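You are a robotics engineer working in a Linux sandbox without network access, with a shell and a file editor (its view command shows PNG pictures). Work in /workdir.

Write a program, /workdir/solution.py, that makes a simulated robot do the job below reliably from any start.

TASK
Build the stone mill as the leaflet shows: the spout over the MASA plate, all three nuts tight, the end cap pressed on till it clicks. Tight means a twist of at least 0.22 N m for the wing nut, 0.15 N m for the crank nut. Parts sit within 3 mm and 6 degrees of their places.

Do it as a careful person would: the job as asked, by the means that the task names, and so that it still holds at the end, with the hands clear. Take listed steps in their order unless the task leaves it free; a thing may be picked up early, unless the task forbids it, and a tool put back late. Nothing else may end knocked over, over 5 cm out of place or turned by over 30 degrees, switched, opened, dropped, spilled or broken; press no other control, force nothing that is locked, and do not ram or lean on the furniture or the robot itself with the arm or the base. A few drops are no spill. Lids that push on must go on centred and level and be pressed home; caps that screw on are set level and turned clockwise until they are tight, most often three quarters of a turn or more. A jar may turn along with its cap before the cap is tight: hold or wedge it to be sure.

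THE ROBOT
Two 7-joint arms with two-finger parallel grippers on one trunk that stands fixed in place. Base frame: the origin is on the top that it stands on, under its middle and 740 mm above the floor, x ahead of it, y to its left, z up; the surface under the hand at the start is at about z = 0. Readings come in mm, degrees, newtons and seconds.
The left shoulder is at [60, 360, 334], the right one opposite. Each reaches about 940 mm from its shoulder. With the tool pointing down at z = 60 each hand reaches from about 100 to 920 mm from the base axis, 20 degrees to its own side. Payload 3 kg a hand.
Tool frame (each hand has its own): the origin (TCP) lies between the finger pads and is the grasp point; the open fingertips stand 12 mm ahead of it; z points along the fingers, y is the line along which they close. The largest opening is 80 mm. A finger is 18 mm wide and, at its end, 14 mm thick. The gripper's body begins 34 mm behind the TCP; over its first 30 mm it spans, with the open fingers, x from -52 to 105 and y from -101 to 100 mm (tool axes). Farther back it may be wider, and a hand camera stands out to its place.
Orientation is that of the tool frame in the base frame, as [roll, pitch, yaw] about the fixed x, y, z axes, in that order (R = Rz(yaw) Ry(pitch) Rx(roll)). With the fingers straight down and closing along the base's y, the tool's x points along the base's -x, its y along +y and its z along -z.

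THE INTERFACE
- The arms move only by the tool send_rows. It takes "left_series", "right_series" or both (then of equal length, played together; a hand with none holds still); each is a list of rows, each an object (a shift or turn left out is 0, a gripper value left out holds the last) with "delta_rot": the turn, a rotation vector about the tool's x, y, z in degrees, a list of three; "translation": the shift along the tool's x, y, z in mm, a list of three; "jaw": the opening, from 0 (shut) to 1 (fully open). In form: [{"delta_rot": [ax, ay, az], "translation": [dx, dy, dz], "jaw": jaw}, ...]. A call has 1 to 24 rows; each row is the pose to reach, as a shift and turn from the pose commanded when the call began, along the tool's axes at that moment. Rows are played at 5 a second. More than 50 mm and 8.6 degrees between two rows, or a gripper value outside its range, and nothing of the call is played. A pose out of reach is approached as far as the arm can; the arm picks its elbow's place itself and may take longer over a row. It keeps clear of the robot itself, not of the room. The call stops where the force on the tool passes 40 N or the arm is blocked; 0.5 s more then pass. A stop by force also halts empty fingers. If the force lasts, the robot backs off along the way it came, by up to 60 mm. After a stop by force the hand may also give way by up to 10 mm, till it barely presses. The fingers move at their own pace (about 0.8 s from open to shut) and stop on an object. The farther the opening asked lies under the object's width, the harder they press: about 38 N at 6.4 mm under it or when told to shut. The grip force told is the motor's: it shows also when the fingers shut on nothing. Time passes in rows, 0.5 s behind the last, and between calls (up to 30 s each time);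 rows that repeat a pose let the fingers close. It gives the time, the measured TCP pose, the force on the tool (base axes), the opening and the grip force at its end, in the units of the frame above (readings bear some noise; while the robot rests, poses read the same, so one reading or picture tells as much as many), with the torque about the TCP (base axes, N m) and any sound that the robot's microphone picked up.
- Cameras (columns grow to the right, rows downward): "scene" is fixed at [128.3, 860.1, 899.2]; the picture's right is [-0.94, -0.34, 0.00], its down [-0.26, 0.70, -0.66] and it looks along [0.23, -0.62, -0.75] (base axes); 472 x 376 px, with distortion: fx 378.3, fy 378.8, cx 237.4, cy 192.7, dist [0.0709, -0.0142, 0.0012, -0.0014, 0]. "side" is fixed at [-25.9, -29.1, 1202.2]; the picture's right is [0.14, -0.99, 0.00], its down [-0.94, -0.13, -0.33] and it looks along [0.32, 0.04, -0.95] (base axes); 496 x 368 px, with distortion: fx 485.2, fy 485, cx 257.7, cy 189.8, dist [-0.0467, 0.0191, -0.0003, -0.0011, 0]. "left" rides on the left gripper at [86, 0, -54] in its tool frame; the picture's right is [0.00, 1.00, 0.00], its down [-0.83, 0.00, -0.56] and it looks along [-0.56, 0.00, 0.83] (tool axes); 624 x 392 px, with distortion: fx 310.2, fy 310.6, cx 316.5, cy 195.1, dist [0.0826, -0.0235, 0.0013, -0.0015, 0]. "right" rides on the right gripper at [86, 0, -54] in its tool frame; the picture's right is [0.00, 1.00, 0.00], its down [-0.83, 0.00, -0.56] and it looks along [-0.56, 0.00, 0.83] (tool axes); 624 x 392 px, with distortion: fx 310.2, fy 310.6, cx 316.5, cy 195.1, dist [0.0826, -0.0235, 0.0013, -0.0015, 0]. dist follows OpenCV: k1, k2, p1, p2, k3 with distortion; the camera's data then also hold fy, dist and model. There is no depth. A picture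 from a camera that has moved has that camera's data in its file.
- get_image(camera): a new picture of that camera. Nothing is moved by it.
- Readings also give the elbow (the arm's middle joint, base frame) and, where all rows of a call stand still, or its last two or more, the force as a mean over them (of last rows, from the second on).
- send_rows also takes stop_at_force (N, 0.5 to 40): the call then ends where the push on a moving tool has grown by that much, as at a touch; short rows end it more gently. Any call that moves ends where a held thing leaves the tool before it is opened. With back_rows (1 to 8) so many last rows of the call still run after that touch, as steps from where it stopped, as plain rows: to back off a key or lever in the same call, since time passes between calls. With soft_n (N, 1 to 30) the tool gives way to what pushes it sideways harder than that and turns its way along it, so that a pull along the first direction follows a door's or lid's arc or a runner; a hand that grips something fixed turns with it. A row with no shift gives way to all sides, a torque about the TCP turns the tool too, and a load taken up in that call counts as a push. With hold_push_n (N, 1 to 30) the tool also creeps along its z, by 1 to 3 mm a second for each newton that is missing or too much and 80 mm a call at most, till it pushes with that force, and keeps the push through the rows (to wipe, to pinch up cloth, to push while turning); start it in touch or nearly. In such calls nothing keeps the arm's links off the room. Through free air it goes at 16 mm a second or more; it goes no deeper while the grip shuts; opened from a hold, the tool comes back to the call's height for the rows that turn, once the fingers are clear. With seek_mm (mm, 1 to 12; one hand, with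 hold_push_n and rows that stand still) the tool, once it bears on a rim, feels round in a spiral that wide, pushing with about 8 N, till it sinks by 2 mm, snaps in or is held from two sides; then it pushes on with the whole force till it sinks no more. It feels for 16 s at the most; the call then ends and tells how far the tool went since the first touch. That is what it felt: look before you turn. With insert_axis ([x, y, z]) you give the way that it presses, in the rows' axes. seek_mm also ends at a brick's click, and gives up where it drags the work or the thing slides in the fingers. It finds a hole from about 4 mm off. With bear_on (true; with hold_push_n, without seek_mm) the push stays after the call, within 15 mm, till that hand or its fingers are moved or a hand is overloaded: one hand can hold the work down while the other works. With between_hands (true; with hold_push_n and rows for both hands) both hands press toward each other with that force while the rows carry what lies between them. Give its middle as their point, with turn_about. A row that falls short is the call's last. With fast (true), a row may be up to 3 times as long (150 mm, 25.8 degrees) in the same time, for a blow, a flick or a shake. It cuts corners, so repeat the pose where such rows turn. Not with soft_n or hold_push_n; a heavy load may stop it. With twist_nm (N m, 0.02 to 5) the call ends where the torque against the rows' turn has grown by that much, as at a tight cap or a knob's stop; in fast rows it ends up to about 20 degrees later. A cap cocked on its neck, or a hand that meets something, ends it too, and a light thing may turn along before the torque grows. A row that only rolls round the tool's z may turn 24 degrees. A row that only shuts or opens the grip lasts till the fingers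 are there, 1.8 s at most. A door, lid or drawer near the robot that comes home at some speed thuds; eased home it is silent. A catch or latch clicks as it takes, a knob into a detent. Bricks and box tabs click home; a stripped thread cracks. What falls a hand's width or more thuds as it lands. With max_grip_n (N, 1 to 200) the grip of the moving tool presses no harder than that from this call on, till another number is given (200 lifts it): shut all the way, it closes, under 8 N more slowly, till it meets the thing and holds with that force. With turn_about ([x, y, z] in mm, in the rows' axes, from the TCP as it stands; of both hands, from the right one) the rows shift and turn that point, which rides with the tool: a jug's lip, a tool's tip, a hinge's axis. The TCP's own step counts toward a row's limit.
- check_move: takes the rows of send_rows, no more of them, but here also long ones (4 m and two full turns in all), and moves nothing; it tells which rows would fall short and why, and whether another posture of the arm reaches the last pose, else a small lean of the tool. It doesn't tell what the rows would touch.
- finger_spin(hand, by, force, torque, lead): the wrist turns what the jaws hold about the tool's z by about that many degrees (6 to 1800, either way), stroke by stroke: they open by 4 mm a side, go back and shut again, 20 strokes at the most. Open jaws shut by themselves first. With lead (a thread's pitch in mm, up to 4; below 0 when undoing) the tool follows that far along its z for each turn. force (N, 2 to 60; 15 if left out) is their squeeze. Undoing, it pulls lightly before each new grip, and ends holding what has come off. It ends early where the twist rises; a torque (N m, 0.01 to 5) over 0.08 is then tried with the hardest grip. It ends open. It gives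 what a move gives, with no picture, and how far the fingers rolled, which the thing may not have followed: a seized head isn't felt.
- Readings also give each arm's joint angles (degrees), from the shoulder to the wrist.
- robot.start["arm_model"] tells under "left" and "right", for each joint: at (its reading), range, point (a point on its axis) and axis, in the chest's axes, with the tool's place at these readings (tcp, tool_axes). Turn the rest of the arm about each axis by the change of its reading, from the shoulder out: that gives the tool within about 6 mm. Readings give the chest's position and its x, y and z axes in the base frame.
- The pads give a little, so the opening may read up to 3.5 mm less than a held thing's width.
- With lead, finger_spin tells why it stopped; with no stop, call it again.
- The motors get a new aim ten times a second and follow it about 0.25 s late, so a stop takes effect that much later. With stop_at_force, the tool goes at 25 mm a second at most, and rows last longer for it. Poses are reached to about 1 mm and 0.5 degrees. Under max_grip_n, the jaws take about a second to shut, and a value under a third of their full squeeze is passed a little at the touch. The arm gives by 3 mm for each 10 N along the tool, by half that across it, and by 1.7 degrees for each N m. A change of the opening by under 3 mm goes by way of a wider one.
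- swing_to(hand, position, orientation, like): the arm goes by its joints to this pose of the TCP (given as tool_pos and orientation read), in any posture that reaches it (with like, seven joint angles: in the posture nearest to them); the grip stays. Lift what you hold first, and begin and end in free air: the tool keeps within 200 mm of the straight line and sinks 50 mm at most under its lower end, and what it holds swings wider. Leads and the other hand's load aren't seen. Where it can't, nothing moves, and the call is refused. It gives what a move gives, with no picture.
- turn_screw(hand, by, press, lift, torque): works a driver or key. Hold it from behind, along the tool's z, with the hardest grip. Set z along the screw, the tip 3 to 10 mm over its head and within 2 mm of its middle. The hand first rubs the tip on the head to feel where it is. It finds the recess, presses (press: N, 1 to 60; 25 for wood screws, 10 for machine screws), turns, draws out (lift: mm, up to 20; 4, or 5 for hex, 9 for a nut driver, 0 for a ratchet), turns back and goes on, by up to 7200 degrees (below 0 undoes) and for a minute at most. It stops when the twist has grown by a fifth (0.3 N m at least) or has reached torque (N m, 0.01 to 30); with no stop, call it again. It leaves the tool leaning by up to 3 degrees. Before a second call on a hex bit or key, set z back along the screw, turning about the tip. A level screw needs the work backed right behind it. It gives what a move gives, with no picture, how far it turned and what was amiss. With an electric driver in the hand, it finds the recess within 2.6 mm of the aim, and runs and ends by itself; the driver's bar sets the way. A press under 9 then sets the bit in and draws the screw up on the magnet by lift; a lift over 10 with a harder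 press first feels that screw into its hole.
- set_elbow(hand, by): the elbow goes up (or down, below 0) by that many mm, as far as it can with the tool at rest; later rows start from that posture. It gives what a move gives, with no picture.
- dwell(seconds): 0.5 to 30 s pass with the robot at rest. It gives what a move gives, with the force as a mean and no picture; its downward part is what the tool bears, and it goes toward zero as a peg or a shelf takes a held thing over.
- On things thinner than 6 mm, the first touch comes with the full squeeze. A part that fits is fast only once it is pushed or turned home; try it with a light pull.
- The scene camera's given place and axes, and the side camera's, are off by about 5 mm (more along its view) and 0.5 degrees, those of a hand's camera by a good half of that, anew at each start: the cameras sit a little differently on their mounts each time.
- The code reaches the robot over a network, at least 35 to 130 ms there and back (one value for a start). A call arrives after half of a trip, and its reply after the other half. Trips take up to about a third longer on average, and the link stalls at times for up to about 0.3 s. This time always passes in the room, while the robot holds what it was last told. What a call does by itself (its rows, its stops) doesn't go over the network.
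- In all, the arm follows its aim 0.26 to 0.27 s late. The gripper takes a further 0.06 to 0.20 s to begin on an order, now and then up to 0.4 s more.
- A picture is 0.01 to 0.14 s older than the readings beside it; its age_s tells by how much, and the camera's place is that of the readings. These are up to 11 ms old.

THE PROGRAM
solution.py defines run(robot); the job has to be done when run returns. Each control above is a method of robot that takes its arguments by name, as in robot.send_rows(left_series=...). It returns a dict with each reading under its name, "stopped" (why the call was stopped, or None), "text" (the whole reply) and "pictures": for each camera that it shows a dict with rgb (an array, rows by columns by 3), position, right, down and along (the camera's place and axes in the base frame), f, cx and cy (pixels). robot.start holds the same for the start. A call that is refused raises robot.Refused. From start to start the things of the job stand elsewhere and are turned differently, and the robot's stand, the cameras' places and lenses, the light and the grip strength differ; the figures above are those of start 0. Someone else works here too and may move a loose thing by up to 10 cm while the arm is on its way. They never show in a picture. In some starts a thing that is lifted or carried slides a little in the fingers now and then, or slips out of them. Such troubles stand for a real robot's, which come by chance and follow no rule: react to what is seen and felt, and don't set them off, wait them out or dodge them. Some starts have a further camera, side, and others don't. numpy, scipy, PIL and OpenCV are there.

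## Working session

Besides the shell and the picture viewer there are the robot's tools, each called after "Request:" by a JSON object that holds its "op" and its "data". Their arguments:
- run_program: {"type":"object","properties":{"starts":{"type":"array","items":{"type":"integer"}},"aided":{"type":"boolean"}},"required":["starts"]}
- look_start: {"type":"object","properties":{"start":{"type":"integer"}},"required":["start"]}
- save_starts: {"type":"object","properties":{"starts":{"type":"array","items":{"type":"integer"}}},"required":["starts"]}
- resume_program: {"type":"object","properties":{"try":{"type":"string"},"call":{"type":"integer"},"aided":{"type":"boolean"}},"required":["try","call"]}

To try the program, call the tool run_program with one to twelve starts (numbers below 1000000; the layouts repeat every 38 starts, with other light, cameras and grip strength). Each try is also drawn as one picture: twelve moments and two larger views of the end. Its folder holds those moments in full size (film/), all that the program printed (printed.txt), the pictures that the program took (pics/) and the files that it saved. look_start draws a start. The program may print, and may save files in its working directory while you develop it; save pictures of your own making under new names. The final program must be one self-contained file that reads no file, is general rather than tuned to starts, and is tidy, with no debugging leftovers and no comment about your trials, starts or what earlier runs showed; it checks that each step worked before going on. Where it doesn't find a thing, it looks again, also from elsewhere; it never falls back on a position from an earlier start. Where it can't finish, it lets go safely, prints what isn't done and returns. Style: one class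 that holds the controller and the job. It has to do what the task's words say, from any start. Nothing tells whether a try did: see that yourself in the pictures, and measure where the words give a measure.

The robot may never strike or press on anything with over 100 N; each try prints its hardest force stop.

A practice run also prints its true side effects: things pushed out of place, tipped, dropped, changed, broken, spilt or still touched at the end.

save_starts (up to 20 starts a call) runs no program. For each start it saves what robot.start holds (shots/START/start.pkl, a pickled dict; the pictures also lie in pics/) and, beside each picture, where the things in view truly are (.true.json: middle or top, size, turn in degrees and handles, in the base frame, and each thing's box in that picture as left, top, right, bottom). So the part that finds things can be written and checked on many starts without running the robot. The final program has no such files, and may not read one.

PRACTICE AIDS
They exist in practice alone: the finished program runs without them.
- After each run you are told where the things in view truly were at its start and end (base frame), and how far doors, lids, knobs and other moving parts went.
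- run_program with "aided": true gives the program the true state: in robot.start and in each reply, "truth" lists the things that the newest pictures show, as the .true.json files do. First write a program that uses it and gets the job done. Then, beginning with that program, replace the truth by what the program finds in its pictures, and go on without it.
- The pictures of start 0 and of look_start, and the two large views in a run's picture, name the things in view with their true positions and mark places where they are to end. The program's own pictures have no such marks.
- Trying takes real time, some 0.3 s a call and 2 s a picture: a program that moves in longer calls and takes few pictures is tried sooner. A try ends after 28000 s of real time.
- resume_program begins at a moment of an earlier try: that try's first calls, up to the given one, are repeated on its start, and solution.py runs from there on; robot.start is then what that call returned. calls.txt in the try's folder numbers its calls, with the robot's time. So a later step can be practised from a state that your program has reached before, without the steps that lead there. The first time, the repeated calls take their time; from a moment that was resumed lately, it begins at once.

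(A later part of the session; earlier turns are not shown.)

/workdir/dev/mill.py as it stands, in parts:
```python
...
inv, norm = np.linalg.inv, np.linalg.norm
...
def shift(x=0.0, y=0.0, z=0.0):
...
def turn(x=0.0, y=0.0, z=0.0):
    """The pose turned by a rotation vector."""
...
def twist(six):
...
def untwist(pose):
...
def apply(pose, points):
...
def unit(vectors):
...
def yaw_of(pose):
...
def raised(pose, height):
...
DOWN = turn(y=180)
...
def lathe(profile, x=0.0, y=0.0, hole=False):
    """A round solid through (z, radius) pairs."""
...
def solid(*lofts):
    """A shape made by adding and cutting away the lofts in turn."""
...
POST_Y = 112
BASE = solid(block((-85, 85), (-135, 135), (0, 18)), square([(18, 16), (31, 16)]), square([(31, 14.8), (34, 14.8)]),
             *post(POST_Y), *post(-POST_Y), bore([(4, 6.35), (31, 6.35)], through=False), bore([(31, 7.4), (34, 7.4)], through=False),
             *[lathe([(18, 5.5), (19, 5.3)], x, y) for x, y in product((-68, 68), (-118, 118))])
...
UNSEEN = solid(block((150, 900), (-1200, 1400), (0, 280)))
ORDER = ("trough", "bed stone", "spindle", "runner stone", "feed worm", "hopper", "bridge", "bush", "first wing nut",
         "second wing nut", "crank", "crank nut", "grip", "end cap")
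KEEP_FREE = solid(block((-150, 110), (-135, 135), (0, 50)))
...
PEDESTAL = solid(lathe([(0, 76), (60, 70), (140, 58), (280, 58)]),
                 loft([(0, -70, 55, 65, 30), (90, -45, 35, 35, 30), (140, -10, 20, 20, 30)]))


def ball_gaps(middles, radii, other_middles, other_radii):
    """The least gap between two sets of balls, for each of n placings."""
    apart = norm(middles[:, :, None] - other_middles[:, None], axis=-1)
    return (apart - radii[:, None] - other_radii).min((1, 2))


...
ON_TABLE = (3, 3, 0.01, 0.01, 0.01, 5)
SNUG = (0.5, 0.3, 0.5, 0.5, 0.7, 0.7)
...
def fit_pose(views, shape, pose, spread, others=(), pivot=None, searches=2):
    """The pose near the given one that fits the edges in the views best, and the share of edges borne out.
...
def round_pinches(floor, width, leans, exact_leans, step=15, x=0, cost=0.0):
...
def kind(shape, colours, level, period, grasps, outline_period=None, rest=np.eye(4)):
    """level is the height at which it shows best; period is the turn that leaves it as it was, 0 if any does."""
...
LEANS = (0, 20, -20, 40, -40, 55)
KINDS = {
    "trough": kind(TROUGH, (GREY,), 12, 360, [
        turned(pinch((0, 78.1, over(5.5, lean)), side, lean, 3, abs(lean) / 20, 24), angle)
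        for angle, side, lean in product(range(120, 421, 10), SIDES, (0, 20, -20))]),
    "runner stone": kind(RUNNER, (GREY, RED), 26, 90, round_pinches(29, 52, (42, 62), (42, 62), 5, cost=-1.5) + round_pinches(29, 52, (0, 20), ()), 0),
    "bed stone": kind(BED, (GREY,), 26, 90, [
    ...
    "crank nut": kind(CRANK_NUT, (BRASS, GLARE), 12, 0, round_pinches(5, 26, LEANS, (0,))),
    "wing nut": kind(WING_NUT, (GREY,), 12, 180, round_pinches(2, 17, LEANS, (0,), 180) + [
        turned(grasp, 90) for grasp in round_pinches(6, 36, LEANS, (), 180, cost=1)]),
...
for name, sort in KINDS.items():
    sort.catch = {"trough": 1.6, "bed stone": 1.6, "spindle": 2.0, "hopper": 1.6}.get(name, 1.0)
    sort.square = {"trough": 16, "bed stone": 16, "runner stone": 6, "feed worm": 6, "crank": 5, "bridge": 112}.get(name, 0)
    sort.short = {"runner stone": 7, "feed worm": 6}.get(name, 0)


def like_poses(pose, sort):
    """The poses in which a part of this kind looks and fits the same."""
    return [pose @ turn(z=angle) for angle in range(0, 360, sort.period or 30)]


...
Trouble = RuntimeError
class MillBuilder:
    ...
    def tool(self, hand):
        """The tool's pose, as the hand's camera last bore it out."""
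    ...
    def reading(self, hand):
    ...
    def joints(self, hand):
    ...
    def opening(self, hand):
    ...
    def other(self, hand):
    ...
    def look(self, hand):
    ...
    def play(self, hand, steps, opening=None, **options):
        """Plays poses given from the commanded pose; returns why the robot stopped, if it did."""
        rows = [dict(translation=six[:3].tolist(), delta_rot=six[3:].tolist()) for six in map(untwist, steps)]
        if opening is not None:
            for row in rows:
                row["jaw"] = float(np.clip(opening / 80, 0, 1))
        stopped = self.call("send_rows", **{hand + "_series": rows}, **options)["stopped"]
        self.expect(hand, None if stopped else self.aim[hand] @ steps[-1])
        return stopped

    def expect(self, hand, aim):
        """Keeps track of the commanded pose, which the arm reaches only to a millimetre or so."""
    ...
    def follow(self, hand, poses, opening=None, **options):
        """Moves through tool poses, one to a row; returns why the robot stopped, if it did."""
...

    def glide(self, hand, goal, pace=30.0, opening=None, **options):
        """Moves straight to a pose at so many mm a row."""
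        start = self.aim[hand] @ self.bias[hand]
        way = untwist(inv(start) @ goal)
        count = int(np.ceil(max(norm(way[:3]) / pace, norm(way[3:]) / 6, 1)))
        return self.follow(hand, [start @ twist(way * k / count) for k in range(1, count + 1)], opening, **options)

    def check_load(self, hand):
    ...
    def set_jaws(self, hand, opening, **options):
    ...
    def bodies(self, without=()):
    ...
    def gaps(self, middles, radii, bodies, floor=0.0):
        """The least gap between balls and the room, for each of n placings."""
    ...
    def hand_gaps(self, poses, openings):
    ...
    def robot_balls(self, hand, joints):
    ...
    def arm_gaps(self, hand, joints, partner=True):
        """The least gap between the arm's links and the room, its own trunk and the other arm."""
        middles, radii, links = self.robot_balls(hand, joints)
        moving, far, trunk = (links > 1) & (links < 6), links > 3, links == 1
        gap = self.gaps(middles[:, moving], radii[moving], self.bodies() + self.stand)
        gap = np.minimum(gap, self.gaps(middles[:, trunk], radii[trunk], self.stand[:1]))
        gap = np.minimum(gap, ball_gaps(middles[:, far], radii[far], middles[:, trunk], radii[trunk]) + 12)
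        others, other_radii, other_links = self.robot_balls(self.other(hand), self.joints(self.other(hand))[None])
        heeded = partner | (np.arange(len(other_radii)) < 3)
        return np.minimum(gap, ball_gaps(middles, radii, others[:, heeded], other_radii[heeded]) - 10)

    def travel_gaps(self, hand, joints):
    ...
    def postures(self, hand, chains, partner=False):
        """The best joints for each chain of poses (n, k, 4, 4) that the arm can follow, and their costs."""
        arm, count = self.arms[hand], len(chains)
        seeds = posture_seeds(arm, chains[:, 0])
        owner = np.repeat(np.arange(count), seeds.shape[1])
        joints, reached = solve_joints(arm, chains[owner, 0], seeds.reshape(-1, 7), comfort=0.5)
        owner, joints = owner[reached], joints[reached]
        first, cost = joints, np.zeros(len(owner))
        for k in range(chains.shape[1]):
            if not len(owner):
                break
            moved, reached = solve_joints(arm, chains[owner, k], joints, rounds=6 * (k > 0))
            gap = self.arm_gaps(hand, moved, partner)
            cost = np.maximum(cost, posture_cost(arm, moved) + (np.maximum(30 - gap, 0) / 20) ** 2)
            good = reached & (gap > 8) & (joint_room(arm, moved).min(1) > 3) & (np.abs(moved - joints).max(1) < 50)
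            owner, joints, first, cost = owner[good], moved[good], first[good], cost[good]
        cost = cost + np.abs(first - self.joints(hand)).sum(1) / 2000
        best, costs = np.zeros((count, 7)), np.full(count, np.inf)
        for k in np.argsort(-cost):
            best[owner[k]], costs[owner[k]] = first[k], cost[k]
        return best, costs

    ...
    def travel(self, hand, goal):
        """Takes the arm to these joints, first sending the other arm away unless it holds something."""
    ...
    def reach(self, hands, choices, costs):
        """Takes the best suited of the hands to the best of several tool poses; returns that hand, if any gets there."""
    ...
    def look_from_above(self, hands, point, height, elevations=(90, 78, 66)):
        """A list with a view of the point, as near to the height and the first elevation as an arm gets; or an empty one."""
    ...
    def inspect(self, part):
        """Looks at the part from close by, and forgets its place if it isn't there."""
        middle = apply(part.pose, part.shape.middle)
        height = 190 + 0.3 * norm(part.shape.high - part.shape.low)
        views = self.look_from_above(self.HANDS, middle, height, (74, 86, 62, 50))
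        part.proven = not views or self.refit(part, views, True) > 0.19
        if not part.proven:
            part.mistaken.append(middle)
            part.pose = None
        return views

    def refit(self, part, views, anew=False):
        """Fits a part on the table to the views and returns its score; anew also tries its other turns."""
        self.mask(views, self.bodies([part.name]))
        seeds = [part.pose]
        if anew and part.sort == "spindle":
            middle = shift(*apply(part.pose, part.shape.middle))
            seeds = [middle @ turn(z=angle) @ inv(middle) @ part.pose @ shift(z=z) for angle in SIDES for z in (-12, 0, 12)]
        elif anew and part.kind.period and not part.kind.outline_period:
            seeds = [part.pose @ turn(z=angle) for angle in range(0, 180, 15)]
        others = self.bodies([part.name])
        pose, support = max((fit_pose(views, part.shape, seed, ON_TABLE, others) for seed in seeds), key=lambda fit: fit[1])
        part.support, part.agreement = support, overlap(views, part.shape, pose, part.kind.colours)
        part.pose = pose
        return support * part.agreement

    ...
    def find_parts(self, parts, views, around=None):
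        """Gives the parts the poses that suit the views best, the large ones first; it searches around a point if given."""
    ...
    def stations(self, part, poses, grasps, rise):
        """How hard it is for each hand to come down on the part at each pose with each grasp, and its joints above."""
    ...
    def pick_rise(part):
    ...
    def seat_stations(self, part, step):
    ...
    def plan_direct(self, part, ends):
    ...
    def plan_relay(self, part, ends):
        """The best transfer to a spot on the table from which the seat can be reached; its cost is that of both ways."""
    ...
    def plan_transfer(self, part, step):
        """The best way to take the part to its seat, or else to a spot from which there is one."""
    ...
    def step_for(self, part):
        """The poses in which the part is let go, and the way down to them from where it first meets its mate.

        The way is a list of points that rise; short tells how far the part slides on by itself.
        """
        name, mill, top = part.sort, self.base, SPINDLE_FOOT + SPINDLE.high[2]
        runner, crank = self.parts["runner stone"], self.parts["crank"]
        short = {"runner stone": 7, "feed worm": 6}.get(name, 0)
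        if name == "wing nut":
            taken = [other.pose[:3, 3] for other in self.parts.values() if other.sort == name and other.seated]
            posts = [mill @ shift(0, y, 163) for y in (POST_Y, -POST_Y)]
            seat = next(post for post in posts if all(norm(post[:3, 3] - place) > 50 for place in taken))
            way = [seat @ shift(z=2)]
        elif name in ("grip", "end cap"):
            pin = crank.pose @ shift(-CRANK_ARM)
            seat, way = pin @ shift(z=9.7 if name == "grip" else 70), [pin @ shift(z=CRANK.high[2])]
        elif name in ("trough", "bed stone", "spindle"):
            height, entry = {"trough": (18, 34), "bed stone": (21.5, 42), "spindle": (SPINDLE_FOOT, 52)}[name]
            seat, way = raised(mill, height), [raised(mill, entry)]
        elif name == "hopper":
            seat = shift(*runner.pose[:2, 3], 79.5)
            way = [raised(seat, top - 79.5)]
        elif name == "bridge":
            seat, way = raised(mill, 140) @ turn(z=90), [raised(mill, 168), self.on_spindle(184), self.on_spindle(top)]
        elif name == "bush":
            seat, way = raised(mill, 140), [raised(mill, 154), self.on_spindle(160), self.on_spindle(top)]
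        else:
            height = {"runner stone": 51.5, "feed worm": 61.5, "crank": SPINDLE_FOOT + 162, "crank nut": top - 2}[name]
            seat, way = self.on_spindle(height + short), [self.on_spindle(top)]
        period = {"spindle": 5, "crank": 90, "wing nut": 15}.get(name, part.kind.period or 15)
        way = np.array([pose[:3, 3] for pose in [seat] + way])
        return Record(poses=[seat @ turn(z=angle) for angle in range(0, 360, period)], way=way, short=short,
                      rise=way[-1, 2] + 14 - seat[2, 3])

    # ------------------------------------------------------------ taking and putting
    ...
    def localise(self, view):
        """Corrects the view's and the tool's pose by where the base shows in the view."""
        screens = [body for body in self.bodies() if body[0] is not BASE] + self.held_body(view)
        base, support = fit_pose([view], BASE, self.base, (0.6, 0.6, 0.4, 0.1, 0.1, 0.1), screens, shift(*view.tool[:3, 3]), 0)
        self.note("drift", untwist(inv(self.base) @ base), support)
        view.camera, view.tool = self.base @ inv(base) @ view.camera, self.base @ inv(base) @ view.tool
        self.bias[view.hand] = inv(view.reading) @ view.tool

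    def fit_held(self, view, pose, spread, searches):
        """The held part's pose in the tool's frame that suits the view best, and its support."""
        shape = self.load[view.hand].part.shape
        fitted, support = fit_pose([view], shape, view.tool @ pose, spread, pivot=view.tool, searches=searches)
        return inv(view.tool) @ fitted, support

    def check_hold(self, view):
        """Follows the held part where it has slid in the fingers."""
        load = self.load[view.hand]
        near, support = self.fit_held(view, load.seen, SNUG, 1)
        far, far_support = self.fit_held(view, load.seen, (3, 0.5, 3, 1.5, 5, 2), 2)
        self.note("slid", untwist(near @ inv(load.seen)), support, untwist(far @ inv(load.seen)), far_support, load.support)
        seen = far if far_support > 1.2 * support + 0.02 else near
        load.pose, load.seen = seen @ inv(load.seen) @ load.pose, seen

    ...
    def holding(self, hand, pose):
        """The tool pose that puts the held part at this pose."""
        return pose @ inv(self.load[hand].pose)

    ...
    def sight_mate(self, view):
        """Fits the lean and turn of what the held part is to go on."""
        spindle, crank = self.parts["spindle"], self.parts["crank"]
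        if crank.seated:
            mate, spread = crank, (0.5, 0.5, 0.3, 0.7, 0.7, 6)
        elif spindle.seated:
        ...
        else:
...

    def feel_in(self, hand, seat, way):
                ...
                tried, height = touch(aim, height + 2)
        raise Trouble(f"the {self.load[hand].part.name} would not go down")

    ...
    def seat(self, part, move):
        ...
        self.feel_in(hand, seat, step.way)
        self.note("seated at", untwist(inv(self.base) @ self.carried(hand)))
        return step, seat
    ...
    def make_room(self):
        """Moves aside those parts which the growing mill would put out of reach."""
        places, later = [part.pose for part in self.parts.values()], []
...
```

```bash
cd /workdir; python3 - <<'E'
import re
def sub(f,a,b,n=1):
    s=open(f).read();assert a in s,(f,a);open(f,'w').write(s.replace(a,b) if n==0 else s.replace(a,b,n))
# keep off the other arm's trunk
sub('src/c_arm.py','''def ball_gaps(''','''KEEP_OFF = solid(lathe([(0, 140), (740, 140)]))


def ball_gaps(''')
sub('src/c_arm.py',''', (140, -10, 20, 20, 30)]))


KEEP_OFF''',''', (140, -10, 20, 20, 30)]))
KEEP_OFF''')
sub('src/m_motion.py','''        others, other_radii, other_links = self.robot_balls(self.other(hand), self.joints(self.other(hand))[None])
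        heeded = partner | (np.arange(len(other_radii)) < 3)
        return np.minimum(gap, ball_gaps(middles, radii, others[:, heeded], other_radii[heeded]) - 10)
''','''        gap = np.minimum(gap, self.gaps(middles, radii, [(KEEP_OFF, shift(*self.arms[self.other(hand)].shoulder[:2]))], -500, False))
        if partner:
            others, other_radii, _ = self.robot_balls(self.other(hand), self.joints(self.other(hand))[None])
            gap = np.minimum(gap, ball_gaps(middles, radii, others, other_radii) - 10)
        return gap
''')
sub('src/m_motion.py','''        gap = np.minimum(gap, self.gaps(middles, radii, [(KEEP_OFF, shift(*self.arms[self.other(hand)].shoulder[:2]))], -500, False))
''','''        gap = np.minimum(gap, (norm(middles[..., :2] - self.arms[self.other(hand)].shoulder[:2], axis=2) - radii).min(1) - KEEP_OFF)
''')
sub('src/c_arm.py','KEEP_OFF = solid(lathe([(0, 140), (740, 140)]))','KEEP_OFF = 140.0')
sub('src/m_motion.py','''        cost = cost + np.abs(first - self.joints(hand)).sum(1) / 2000
''','''        cost = cost + np.abs(first - self.joints(hand)).sum(1) / 2000 + np.maximum(-arm.side * chains[owner, 0, 1, 3] - 80, 0) / 100
''')
sub('src/m_motion.py','''    def glide(self, hand, goal, pace=30.0, opening=None, **options):
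        """Moves straight to a pose at so many mm a row."""
        start = self.aim[hand] @ self.bias[hand]
        way = untwist(inv(start) @ goal)
        count = int(np.ceil(max(norm(way[:3]) / pace, norm(way[3:]) / 6, 1)))
        return self.follow(hand, [start @ twist(way * k / count) for k in range(1, count + 1)], opening, **options)
''','''    def commanded(self, hand):
        return self.aim[hand] @ self.bias[hand]

    def glide(self, hand, *legs, **options):
        """Moves straight from pose to pose; each leg is a pose and the mm to go in a row."""
        poses = [self.commanded(hand)]
        for goal, pace in legs:
            start, way = poses[-1], untwist(inv(poses[-1]) @ goal)
            count = int(np.ceil(max(norm(way[:3]) / pace, norm(way[3:]) / 6, 1)))
            poses += [start @ twist(way * k / count) for k in range(1, count + 1)]
        return self.follow(hand, poses[1:], **options)

    def bear_down(self, hand, poses, push, **options):
        """Plays the level part of the poses while the tool sinks or bears down with a steady push."""
        start, poses = self.aim[hand], np.array(poses) @ inv(self.bias[hand])
        poses[:, 2, 3] = start[2, 3]
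        stopped = self.play(hand, inv(start) @ poses, hold_push_n=push, insert_axis=(-start[2, :3]).tolist(), **options)
        self.expect(hand, None if stopped else raised(poses[-1], self.reading(hand)[2, 3] - start[2, 3]))
        self.check_load(hand)
        return stopped
''')
sub('src/n_see.py','def refit(self, part, views, anew=False):','def refit(self, part, views, spread=ON_TABLE, anew=False):')
sub('src/n_see.py','self.refit(part, views, True)','self.refit(part, views, anew=True)')
sub('src/n_see.py','fit_pose(views, part.shape, seed, ON_TABLE, others)','fit_pose(views, part.shape, seed, spread, others)')
sub('src/e_find.py','SNUG = ','NEAR_TABLE = (1.5, 1.5, 1.2, 0.01, 0.01, 2)\nSNUG = ')
sub('src/f_kinds.py','''    sort.catch = {"trough": 1.6, "bed stone": 1.6, "spindle": 2.0, "hopper": 1.6}.get(name, 1.0)
    sort.square = {"trough": 16, "bed stone": 16, "runner stone": 6, "feed worm": 6, "crank": 5, "bridge": 112}.get(name, 0)
''','''    sort.push = {"runner stone": 4, "feed worm": 4, "grip": 5, "bush": 4}.get(name, 3)
    sort.slack = {"trough": 1.2, "bed stone": 1.5, "runner stone": 10, "feed worm": 8, "crank": 8, "bridge": 0.5}.get(name, 0)
    sort.pivot = 5 if name in ("trough", "spindle", "crank", "bridge", "bed stone", "hopper") else 1
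''')
sub('src/f_kinds.py','''round_pinches(2, 17, LEANS, (0,), 180)''','''round_pinches(3.5, 16, LEANS, (0,), 180)''')
sub('src/p_steps.py','''posts = [mill @ shift(0, y, 163) for y in (POST_Y, -POST_Y)]''','''posts = [mill @ shift(0, y, 160) for y in (POST_Y, -POST_Y)]''')
sub('src/p_steps.py','''way = [seat @ shift(z=2)]''','''way = [seat @ shift(z=5.5)]''')
sub('src/p_steps.py','''9.7 if name == "grip" else 70''','''9.7 if name == "grip" else 66''')
sub('src/p_steps.py','''"crank nut": top - 2}''','''"crank nut": top - 5}''')
E
cat > src/q_work.py <<'E'

    # ------------------------------------------------------------ taking and putting

    def note(self, *what):
        pass

    def held_body(self, view):
        load = self.load[view.hand]
        return [(load.part.shape, view.tool @ load.pose)] if load else []

    def localise(self, view):
        """Corrects the view's and the tool's pose by where the base shows in the view."""
        screens = [body for body in self.bodies() if body[0] is not BASE] + self.held_body(view)
        base, support = fit_pose([view], BASE, self.base, (1.2, 1.2, 1, 0.12, 0.12, 0.12), screens, shift(*view.tool[:3, 3]), 1)
        self.note("drift", untwist(inv(self.base) @ base), support)
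        if support > 0.25:
            view.camera, view.tool = self.base @ inv(base) @ view.camera, self.base @ inv(base) @ view.tool
            self.bias[view.hand] = inv(view.reading) @ view.tool

    def fit_held(self, view, pose, spread, searches):
        """The held part's pose in the tool's frame that suits the view best, and its support."""
        shape = self.load[view.hand].part.shape
        fitted, support = fit_pose([view], shape, view.tool @ pose, spread, pivot=view.tool, searches=searches)
        return inv(view.tool) @ fitted, support

    def check_hold(self, view):
        """Follows the held part where it has slid in the fingers."""
        load = self.load[view.hand]
        pivot = load.part.kind.pivot
        near, support = self.fit_held(view, load.seen, SNUG, 1)
        far, far_support = self.fit_held(view, load.seen, (3, 0.5, 3, pivot / 3, pivot, pivot / 2.5), 2)
        self.note("slid", untwist(near @ inv(load.seen)), support, untwist(far @ inv(load.seen)), far_support, load.support)
        seen = far if far_support > 1.15 * support + 0.02 else near
        load.pose, load.seen = seen @ inv(load.seen) @ load.pose, seen

    def confirm(self, part, views, spread):
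        before = part.pose
        score = self.refit(part, views, spread)
        self.note("confirm", untwist(inv(before) @ part.pose), score)
        if score < 0.1:
            raise Trouble(f"the {part.name} is not where it was")

    def pick(self, part, move):
        hand, grasp = move.hand, move.grasp
        self.set_jaws(hand, grasp.opening)
        self.travel(hand, move.pick_joints)
        rise, views = self.pick_rise(part), [self.look(hand)]
        self.confirm(part, views, ON_TABLE)
        goal = part.pose @ grasp.pose
        self.glide(hand, (raised(goal, rise), 5), (raised(goal, 7), 5), stop_at_force=6)
        self.confirm(part, views + [self.look(hand)], NEAR_TABLE)
        self.glide(hand, (part.pose @ grasp.pose, 2), stop_at_force=5)
        self.set_jaws(hand, 0)
        if abs(self.opening(hand) - grasp.width) > 2.5 + grasp.width / 15:
            self.set_jaws(hand, grasp.opening)
            raise Trouble(f"the fingers missed the {part.name}")
        view = self.look(hand)
        self.confirm(part, [view], ON_TABLE)
        load = self.load[hand] = Record(part=part, pose=inv(view.tool) @ part.pose, grasp=grasp, opening=self.opening(hand))
        load.seen, load.support = self.fit_held(view, load.pose, SNUG, 0)
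        self.note("grasp", untwist(load.pose @ grasp.pose), untwist(load.seen @ inv(load.pose)), self.opening(hand))
        self.glide(hand, (raised(self.commanded(hand), rise), 12))

    def holding(self, hand, pose):
        """The tool pose that puts the held part at this pose."""
        return pose @ inv(self.load[hand].pose)

    def carried(self, hand):
        return self.tool(hand) @ self.load[hand].pose

    def release(self, hand, rise):
        load = self.load[hand]
        load.part.pose, self.load[hand] = self.carried(hand), None
        self.set_jaws(hand, load.grasp.opening)
        self.glide(hand, (raised(self.tool(hand), 15), 5), (raised(self.tool(hand), rise), 15))

    def put_down(self, part, move):
        hand = move.hand
        self.travel(hand, move.place_joints)
        self.check_hold(self.look(hand))
        self.glide(hand, *[(self.holding(hand, raised(move.pose, height)), pace) for height, pace in ((6, 5), (-3, 1))], stop_at_force=3)
        self.release(hand, self.pick_rise(Record(pose=move.pose, kind=part.kind)))
        part.pose = move.pose
        part.relays += 1
        self.confirm(part, [self.look(hand)], ON_TABLE)

    def sight_mate(self, view):
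        """Fits the lean and turn of what the held part is to go on."""
        spindle, crank = self.parts["spindle"], self.parts["crank"]
        if crank.seated:
            mate, spread = crank, (0.5, 0.5, 0.3, 0.7, 0.7, 6)
        elif spindle.seated:
            mate, spread = spindle, (0.3, 0.3, 0.1, 1.2, 1.2, 4)
        else:
            return
        before = mate.pose
        mate.pose, support = fit_pose([view], mate.shape, mate.pose, spread, self.bodies([mate.name]) + self.held_body(view))
        self.note("mate", untwist(inv(before) @ mate.pose), untwist(inv(self.base) @ mate.pose), support)

    def feel_in(self, hand, seat, way):
        """Lets the held part sink along its way. Where it comes to stand on a rim, it is rubbed round and set on anew."""
        sort = self.load[hand].part.kind
        loose = self.parts["spindle"].seated and not self.parts["bush"].seated and sort is not KINDS["bridge"]

        def tool_at(height, offset):
            x, y = (np.interp(height, way[:, 2], way[:, k]) + offset[k] for k in (0, 1))
            return self.holding(hand, shift(x, y, height) @ turn(z=offset[2]) @ shift(*-seat[:3, 3]) @ seat)

        middle, stalls, height = np.zeros(3), 0, self.carried(hand)[2, 3]
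        for _ in range(60):
            rows = int(np.clip((height - seat[2, 3] + (not sort.short)) / (0.4 * sort.push) + 2, 5, 12 if sort.push < 4 else 20))
            offsets = np.zeros((rows, 3))
            if stalls and (stalls % 3 != 0 if loose else stalls % 4 == 0):
                offsets = np.tile(self.random.normal(size=3) * (1, 1, sort.slack) * min(0.4 + 0.12 * stalls, 2), (7, 1))
                self.glide(hand, (raised(self.commanded(hand), 3.5), 4), (tool_at(height + 3, middle + offsets[0]), 4))
            elif stalls:
                offsets = spiral(min(0.8 + 0.7 * stalls, 3.5), sort.slack * min(stalls / 2, 2), self.random.uniform(0, 7))
            self.bear_down(hand, [tool_at(height, middle + offset) for offset in offsets], sort.push)
            pose, force = self.carried(hand), np.array(self.state[hand + "_force"][:2])
            sunk, height = height - pose[2, 3], pose[2, 3]
            self.note("felt", stalls, height - seat[2, 3], middle + offsets[-1], (pose - tool_at(height, np.zeros(3)) @ self.load[hand].pose)[:2, 3], self.state[hand + "_force"])
            if height < seat[2, 3] + 1.5:
                return
            if sunk > 1.8:
                middle, stalls = middle + offsets[-1], 0
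            if sunk < 0.25 * sort.push * len(offsets) and (sunk < 1.8 or self.state[hand + "_force"][2] > sort.push / 2):
                stalls += 1
            if norm(force) > 2.5:
                middle[:2] += force / 6 + 0.4 * unit(force)
        raise Trouble(f"the {self.load[hand].part.name} would not go down")

    def seat(self, part, move):
        hand = move.hand
        self.travel(hand, move.place_joints)
        for _ in range(2):
            view = self.look(hand)
            self.localise(view)
            self.check_hold(view)
            self.sight_mate(view)
            step = self.step_for(part)
            seat = min(step.poses, key=lambda pose: norm(untwist(inv(move.pose) @ pose)))
            self.glide(hand, (self.holding(hand, shift(*step.way[-1] + (0, 0, 5) - seat[:3, 3]) @ seat), 10))
        if step.free:
            self.glide(hand, (raised(self.commanded(hand), -step.free), 5), stop_at_force=5)
        self.feel_in(hand, seat, step.way)
        self.note("seated at", untwist(inv(self.base) @ self.carried(hand)))
        return step, seat

    def free_turn(self, hand):
        """How far the tool can turn back and ahead about its own axis."""
        angles = np.arange(-180, 181, 4.0)
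        room = self.hand_gaps(np.array([self.tool(hand) @ turn(z=angle) for angle in angles]), 60) > 4
        low, high = self.arms[hand].limits[:, 6] - self.joints(hand)[6]
        blocked = angles[~room]
        return min(-low - 6, *(-blocked[blocked < 0] - 4), 180), min(high - 6, *(blocked[blocked > 0] - 4), 180)

    def screw_down(self, hand, part, pace=22.5, torque=0.3):
        """Turns the held nut down, stroke by stroke, until it is tight."""
        load = self.load[hand]
        axis = shift(*(self.commanded(hand) @ load.pose)[:2, 3])
        height, turned = self.carried(hand)[2, 3], 0
        for _ in range(24):
            start, ahead = self.commanded(hand), max(self.free_turn(hand)[1], 1)
            count, before = int(np.ceil(ahead / pace)), self.tool(hand)
            stopped = self.bear_down(hand, [axis @ turn(z=-ahead * k / count) @ inv(axis) @ start for k in range(1, count + 1)], 3, twist_nm=torque)
            height += self.tool(hand)[2, 3] - before[2, 3]
            turned += (yaw_of(before) - yaw_of(self.tool(hand)) + 20) % 360 - 20
            self.note("stroke", ahead, turned, height, self.state[hand + "_moment"], self.state[hand + "_force"], self.opening(hand), stopped)
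            if stopped:
                return height
            back = 180 if part.kind.period else self.free_turn(hand)[0]
            again = axis @ shift(z=height + load.grasp.pose[2, 3]) @ turn(z=yaw_of(self.commanded(hand) @ DOWN)) @ DOWN
            self.regrip(hand, inv(self.commanded(hand)) @ again, back, load)
        raise Trouble(f"the {part.name} would not get tight")

    def regrip(self, hand, centring, back, load):
        count, wide = int(np.ceil(back / 23.5)), (part_span(load.part.shape) + 12) / 80
        steps = [np.eye(4), centring] + [centring @ turn(z=-back * k / count) for k in range(1, count + 1)]
        self.play(hand, steps + steps[-1:], [80 * wide] * len(steps) + [0])

    def finish(self, part, move, step, seat):
        hand = move.hand
        if part.sort in ("wing nut", "crank nut"):
            self.screw_down(hand, part)
        if part.sort == "end cap":
            self.glide(hand, (raised(self.tool(hand), -8), 1), stop_at_force=12)
        seat = self.carried(hand) if part.sort in ("wing nut", "crank nut") else seat @ shift(z=-step.short)
        self.release(hand, step.rise)
        part.pose, part.seated = seat, True
        view = self.look(hand)
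        self.localise(view)
        pose, support = fit_pose([view], part.shape, part.pose, (1.5, 1.5, 1.5, 1, 1, 3), self.bodies([part.name]))
        self.note("lies at", untwist(inv(self.base) @ pose), support)
        part.pose = pose

    def fit_part(self, part):
        while True:
            move = self.plan_transfer(part, self.step_for(part))
            self.note("plan", part.name, move.hand, move.final, move.cost, untwist(move.grasp.pose @ DOWN))
            try:
                self.pick(part, move)
            except Trouble as trouble:
                self.note("TROUBLE", trouble)
                self.find_again(part, move.hand)
                continue
            if move.final:
                break
            self.put_down(part, move)
        self.finish(part, move, *self.seat(part, move))

    def find_again(self, part, hand):
        self.glide(hand, (raised(self.tool(hand), 60), 12))
        place, part.pose, part.proven = apply(part.pose, part.shape.middle) * (1, 1, 0), None, False
        self.fixtures["unseen"] = (solid(lathe([(0, 170), (85, 170)])), shift(*place))
        views = self.look_from_above([hand], place, 300)
        del self.fixtures["unseen"]
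        self.find_parts([part], views, place)
        if part.pose is None:
            raise Trouble(f"the {part.name} is nowhere to be seen")
        self.inspect(part)

    def hold_cost(self, part):
        starts = self.stations(part, [part.pose], part.kind.grasps, self.pick_rise(part))
        return (starts.costs + [grasp.cost for grasp in starts.grasps]).min()

    def make_room(self):
        """Moves aside those parts which the growing mill would put out of reach."""
        places, later = [part.pose for part in self.parts.values()], []
        for part in self.parts.values():
            step = self.step_for(part)
            if norm(apply(part.pose, part.shape.middle)[:2] - self.base[:2, 3]) < 300 and part.sort != "trough":
                ends = self.seat_stations(part, step)
                cost = self.plan_direct(part, ends).cost - ends.costs.min() if part.sort == "spindle" else self.hold_cost(part)
                later.append((part, ends, cost))
            part.pose, part.seated = raised(step.poses[0], -step.short), True
        for part, place in zip(self.parts.values(), places):
            part.pose, part.seated = place, False
        for part, ends, cost in later:
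            self.note("room", part.name, cost, self.hold_cost(part))
            if cost > max(self.hold_cost(part) + 2, 5):
                move = self.plan_relay(part, ends)
                if np.isfinite(move.cost):
                    self.pick(part, move)
                    self.put_down(part, move)
E
python3 - <<'E'
def sub(f,a,b,n=1):
    s=open(f).read();assert a in s,(f,a);open(f,'w').write(s.replace(a,b,n))
sub('/workdir/src/f_kinds.py','def like_poses(','''def spiral(radius, slack, phase):
    """Offsets (x, y, turn) that wind out to the radius and come back to the middle, while they rock by the slack."""
    count = int(np.clip(6 * radius + 2, 10, 22))
    shares = np.sqrt(np.arange(1, count + 1) / count)
    angles = phase + shares * min(count * 2.6 / radius, 2 * np.pi * radius / 0.9)
    out = np.c_[radius * shares * np.cos(angles), radius * shares * np.sin(angles), slack * np.sin(np.arange(1, count + 1) * 2 * np.pi / count)]
    return np.vstack([out, 0.4 * out[-1], np.zeros(3)])


def part_span(shape):
    return (shape.high - shape.low)[:2].max()


def like_poses(''')
sub('/workdir/src/m_motion.py','''            for row in rows:
                row["jaw"] = float(np.clip(opening / 80, 0, 1))''','''            for row, jaw in zip(rows, np.broadcast_to(opening, len(rows))):
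                row["jaw"] = float(np.clip(jaw / 80, 0, 1))''')
sub('/workdir/src/p_steps.py','''way=way, short=short,
''','''way=way, short=short,
                      free={"hopper": 95, "spindle": 16, "bed stone": 7}.get(name, 0),
''')
E
python3 dev/build.py; cd dev; python3 -c "
from mill import *
np.set_printoptions(precision=1,suppress=True)
for r in (1.5,2.2,2.9,3.5):s=spiral(r,1,0);print(len(s),norm(np.diff(s[:,:2],axis=0),axis=1))"
```

```text
13 [0.7 0.7 0.7 0.7 0.7 0.7 0.7 0.7 0.7 0.7 0.9 0.6]
17 [1.  1.1 1.1 1.1 1.1 1.1 1.1 1.1 1.1 1.1 1.1 1.1 1.1 1.1 1.3 0.9]
21 [1.2 1.2 1.3 1.3 1.3 1.3 1.3 1.3 1.3 1.3 1.3 1.3 1.3 1.3 1.3 1.3 1.3 1.3
 1.7 1.2]
24 [1.2 1.3 1.3 1.3 1.3 1.3 1.3 1.3 1.3 1.3 1.3 1.3 1.3 1.3 1.3 1.3 1.3 1.3
 1.3 1.3 1.3 2.1 1.4]
```

```bash
cd /workdir; wc -l src/*.py dev/*.py; cat src/a_geom.py src/b_parts.py
```

```text
   145 src/a_geom.py
    53 src/b_parts.py
   155 src/c_arm.py
   285 src/d_vision.py
   199 src/e_find.py
    98 src/f_kinds.py
   296 src/m_motion.py
   221 src/n_see.py
   111 src/o_plan.py
    42 src/p_steps.py
   244 src/q_work.py
    85 dev/_h.py
    39 dev/ba.py
     6 dev/build.py
    33 dev/cam.py
    64 dev/dv.py
    36 dev/ex.py
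    39 dev/h1.py
    32 dev/h2.py
     5 dev/h3.py
    11 dev/h4.py
     6 dev/h5.py
    23 dev/h6.py
     5 dev/h7.py
    64 dev/h8.py
    35 dev/h9.py
    50 dev/hook_base.py
    16 dev/lay.py
    19 dev/lg.py
    10 dev/likeerr.py
    30 dev/map.py
    15 dev/meas.py
  1849 dev/mill.py
  1673 dev/mill_old.py
    14 dev/mont.py
    23 dev/ov.py
    23 dev/pf.py
    10 dev/pk.py
    42 dev/rings.py
    19 dev/t1.py
    32 dev/t10.py
     7 dev/t11.py
    18 dev/t12.py
    38 dev/t13.py
    15 dev/t14.py
    19 dev/t15.py
    13 dev/t16.py
    11 dev/t17.py
    21 dev/t18.py
    11 dev/t19.py
    11 dev/t2.py
     9 dev/t20.py
    14 dev/t21.py
     7 dev/t22.py
    16 dev/t23.py
    23 dev/t24.py
    25 dev/t25.py
     9 dev/t26.py
    22 dev/t27.py
    24 dev/t3.py
    17 dev/t4.py
    21 dev/t5.py
    17 dev/t6.py
    12 dev/t7.py
     3 dev/t8.py
    22 dev/t9.py
  6562 total
"""Builds the stone mill of the leaflet with two arms and their hand cameras.

Lengths are in mm, angles in degrees, poses are 4x4 matrices in the base frame.
A part's own frame has z along its hole and its origin in its underside.
"""
from itertools import product
from types import SimpleNamespace as Record

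import cv2
import numpy as np
from scipy import ndimage
from scipy.sparse.csgraph import dijkstra
from scipy.spatial.transform import Rotation

inv, norm = np.linalg.inv, np.linalg.norm


# ---------------------------------------------------------------- poses

def shift(x=0.0, y=0.0, z=0.0):
    pose = np.eye(4)
    pose[:3, 3] = x, y, z
    return pose


def turn(x=0.0, y=0.0, z=0.0):
    """The pose turned by a rotation vector."""
    pose = np.eye(4)
    pose[:3, :3] = Rotation.from_rotvec([x, y, z], degrees=True).as_matrix()
    return pose


def twist(six):
    return shift(*six[:3]) @ turn(*six[3:6])


def untwist(pose):
    return np.r_[pose[:3, 3], Rotation.from_matrix(pose[:3, :3]).as_rotvec(degrees=True)]


def apply(pose, points):
    return np.asarray(points, float) @ pose[:3, :3].T + pose[:3, 3]


def unit(vectors):
    return vectors / np.maximum(norm(vectors, axis=-1, keepdims=True), 1e-9)


def yaw_of(pose):
    return np.degrees(np.arctan2(pose[1, 0], pose[0, 0]))


def tilt_of(pose):
    return np.degrees(np.arccos(np.clip(pose[2, 2], -1, 1)))


def wrap(angle, period=360.0):
    return (angle + period / 2) % period - period / 2


def raised(pose, height):
    return shift(z=height) @ pose


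def between(start, end, share):
    return start @ twist(share * untwist(inv(start) @ end))


DOWN = turn(y=180)
MOUNT = shift(86, 0, -54) @ turn(z=90) @ turn(x=-34.23)


# ---------------------------------------------------------------- solids

def loft(sections, y=0.0, hole=False):
    """A solid through sections (z, x of the middle, half length, half width, radius)."""
    return Record(sections=np.array(sections, float), y=y, hole=hole)


def lathe(profile, x=0.0, y=0.0, hole=False):
    """A round solid through (z, radius) pairs."""
    return loft([(z, x, 0, 0, r) for z, r in profile], y, hole)


def square(profile, hole=False):
    """A square solid through (z, half side) pairs."""
    return loft([(z, 0, h, h, 0) for z, h in profile], 0.0, hole)


def block(xs, ys, zs, hole=False):
    section = (np.mean(xs), np.ptp(xs) / 2, np.ptp(ys) / 2, 0)
    return loft([(z, *section) for z in zs], np.mean(ys), hole)


def solid(*lofts):
    """A shape made by adding and cutting away the lofts in turn."""
    corners = []
    for piece in lofts:
        z, x, hx, hy, r = piece.sections.T
        if not piece.hole:
            corners += [(min(x - hx - r), piece.y - max(hy + r), z[0]),
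                        (max(x + hx + r), piece.y + max(hy + r), z[-1])]
    low, high = np.min(corners, 0), np.max(corners, 0)
    return Record(lofts=lofts, low=low, high=high, middle=(low + high) / 2, edges=None)


def loft_distance(piece, points):
    zs, xs, hxs, hys, rs = piece.sections.T
    z = points[..., 2]
    a = np.abs(points[..., 0] - np.interp(z, zs, xs)) - np.interp(z, zs, hxs)
    b = np.abs(points[..., 1] - piece.y) - np.interp(z, zs, hys)
    side = (np.hypot(np.maximum(a, 0), np.maximum(b, 0)) + np.minimum(np.maximum(a, b), 0)
            - np.interp(z, zs, rs))
    slopes = (np.abs(np.diff(hxs + rs)) + np.abs(np.diff(xs))) / np.diff(zs)
    if slopes.any():
        segment = np.clip(np.searchsorted(zs, z) - 1, 0, len(slopes) - 1)
        side = side / np.hypot(1, np.minimum(slopes, 1.5))[segment]
    ends = np.maximum(zs[0] - z, z - zs[-1])
    return np.hypot(np.maximum(side, 0), np.maximum(ends, 0)) + np.minimum(np.maximum(side, ends), 0)


def distance(shape, points):
    """Signed distance of points, given in the shape's frame, from its surface."""
    result = np.inf
    for piece in shape.lofts:
        gap = loft_distance(piece, points)
        result = np.maximum(result, -gap) if piece.hole else np.minimum(result, gap)
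    return result


def body_distance(bodies, points, reach):
    """Distance of points from the nearest (shape, pose); exact only up to reach."""
    result = np.full(points.shape[:-1], 1e3)
    for shape, pose in bodies:
        local = (points - pose[:3, 3]) @ pose[:3, :3]
        near = np.maximum(shape.low - local, local - shape.high).max(-1) < reach
        if near.any():
            result[near] = np.minimum(result[near], distance(shape, local[near]))
    return result


def row_of_balls(start, end, radius, spacing=None):
    start, end = np.array(start, float), np.array(end, float)
    count = int(np.ceil(norm(end - start) / (spacing or radius))) + 1
    return np.c_[np.linspace(start, end, count), np.full(count, radius)]


# ---------------------------------------------------------------- the parts

def bore(profile, make=lathe, through=True):
    """A hole that opens upward and, if through, downward too."""
    (low, first), (high, last) = profile[0], profile[-1]
    return make([(low - 20, first)] * through + list(profile) + [(high + 20, last)], hole=True)


def post(y):
    return [lathe([(18, 15.7), (21.5, 15.7), (29, 9), (133, 8.7), (136.4, 10.8), (140, 10.8)], y=y),
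            lathe([(140, 3.9), (164, 3.9), (165, 3.1)], y=y)]


def wing(side):
    return loft([(3.2, side * 7.5, 1.5, 2, 0), (11.3, side * 11.5, 5.5, 2, 0), (14.8, side * 13, 5, 2, 0),
                 (20.7, side * 15.3, 2.5, 2, 0)])


POST_Y = 112
BASE = solid(block((-85, 85), (-135, 135), (0, 18)), square([(18, 16), (31, 16)]), square([(31, 14.8), (34, 14.8)]),
             *post(POST_Y), *post(-POST_Y), bore([(4, 6.35), (31, 6.35)], through=False), bore([(31, 7.4), (34, 7.4)], through=False),
             *[lathe([(18, 5.5), (19, 5.3)], x, y) for x, y in product((-68, 68), (-118, 118))])
TROUGH = solid(lathe([(0, 79.6), (24, 79.6)]), block((-108, -70), (-21, 21), (0, 24)),
               bore([(3.5, 76.6), (24, 76.6)], through=False), block((-130, -60), (-18, 18), (3.5, 24, 44), hole=True),
               bore([(0, 16.5), (3.5, 16.5)], square))
BED = solid(lathe([(0, 55.1), (30.2, 55.1)]), bore([(0, 16.7), (30.2, 16.7)], square))
SPINDLE = solid(lathe([(0, 4.5), (2.5, 6), (49, 6)]), square([(49, 6), (122, 6), (124, 5)]), lathe([(124, 6), (162, 6)]),
                square([(162, 4.2), (178, 4.2)]), lathe([(178, 3), (190, 3)]))
RUNNER = solid(lathe([(0, 55), (22.7, 55), (25.9, 49.1), (26.7, 26)]), lathe([(26, 25.9), (42.4, 25.9), (43.6, 24)]),
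               bore([(0, 21), (43.6, 21)]), block((-21.5, 21.5), (-4.9, 4.9), (2, 11.4)), square([(2, 10.4), (11.5, 10.4)]),
               bore([(2, 7.2), (11.5, 7.2)], square))
WORM = solid(lathe([(0, 12.2), (45, 12.2)]), lathe([(45, 11), (50, 11)]), bore([(0, 6.65), (50, 6.65)], square))
HOPPER = solid(lathe([(0, 29.5), (18.5, 29.5), (50, 58.9), (54, 58.9)]), bore([(0, 26.3), (18.5, 26.3), (50, 54.4), (54, 54.4)]))
BRIDGE = solid(block((-125.5, 125.5), (-13, 13), (0, 12)), lathe([(0, 21), (12, 21)]), bore([(0, 9.1), (12, 9.1)]),
               *[lathe([(z, 4.1) for z in (-20, 0, 12, 32)], x, hole=True) for x in (-POST_Y, POST_Y)])
BUSH = solid(lathe([(0, 7.8), (2.5, 7.8)]), lathe([(2.5, 9), (13, 9)]), lathe([(13, 14), (22, 14)]), bore([(0, 6.2), (22, 6.2)]))
WING_NUT = solid(lathe([(0, 8.9), (12, 7.55)]), wing(1), wing(-1), bore([(0, 4.1), (12, 4.1)]))
CRANK_ARM = 75.5
CRANK = solid(lathe([(0, 12), (18, 12)]), block((-CRANK_ARM, 0), (-8, 8), (0, 9.3)),
              lathe([(0, 12), (9.3, 12)], -CRANK_ARM), lathe([(9.3, 3.75), (73.3, 3.75)], -CRANK_ARM),
              bore([(0, 4.5), (18, 4.5)], square))
CRANK_NUT = solid(lathe([(0, 8.5), (5.5, 8.5)]), lathe([(5.5, 13), (16, 13)]), bore([(0, 3), (16, 3)]))
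GRIP = solid(lathe([(0, 10.5), (8, 12.6), (28, 13.8), (47, 12.3), (55.3, 10.5)]), bore([(0, 5), (55.3, 5)]))
CAP = solid(lathe([(0, 8.4), (1.2, 9.4), (13.6, 9.4), (15.8, 5.7)]))
LEAFLET = solid(block((-96, 96), (-210, 210), (0, 3)), loft([(0, -94, 2, 210, 0), (265, 56, 2, 210, 0)]),
                loft([(0, 0, 90, 185, 0), (200, 25, 5, 185, 0)]))
SPINDLE_FOOT = 4.0
UNSEEN = solid(block((150, 900), (-1200, 1400), (0, 280)))
ORDER = ("trough", "bed stone", "spindle", "runner stone", "feed worm", "hopper", "bridge", "bush", "first wing nut",
         "second wing nut", "crank", "crank nut", "grip", "end cap")
KEEP_FREE = solid(block((-150, 110), (-135, 135), (0, 50)))
```

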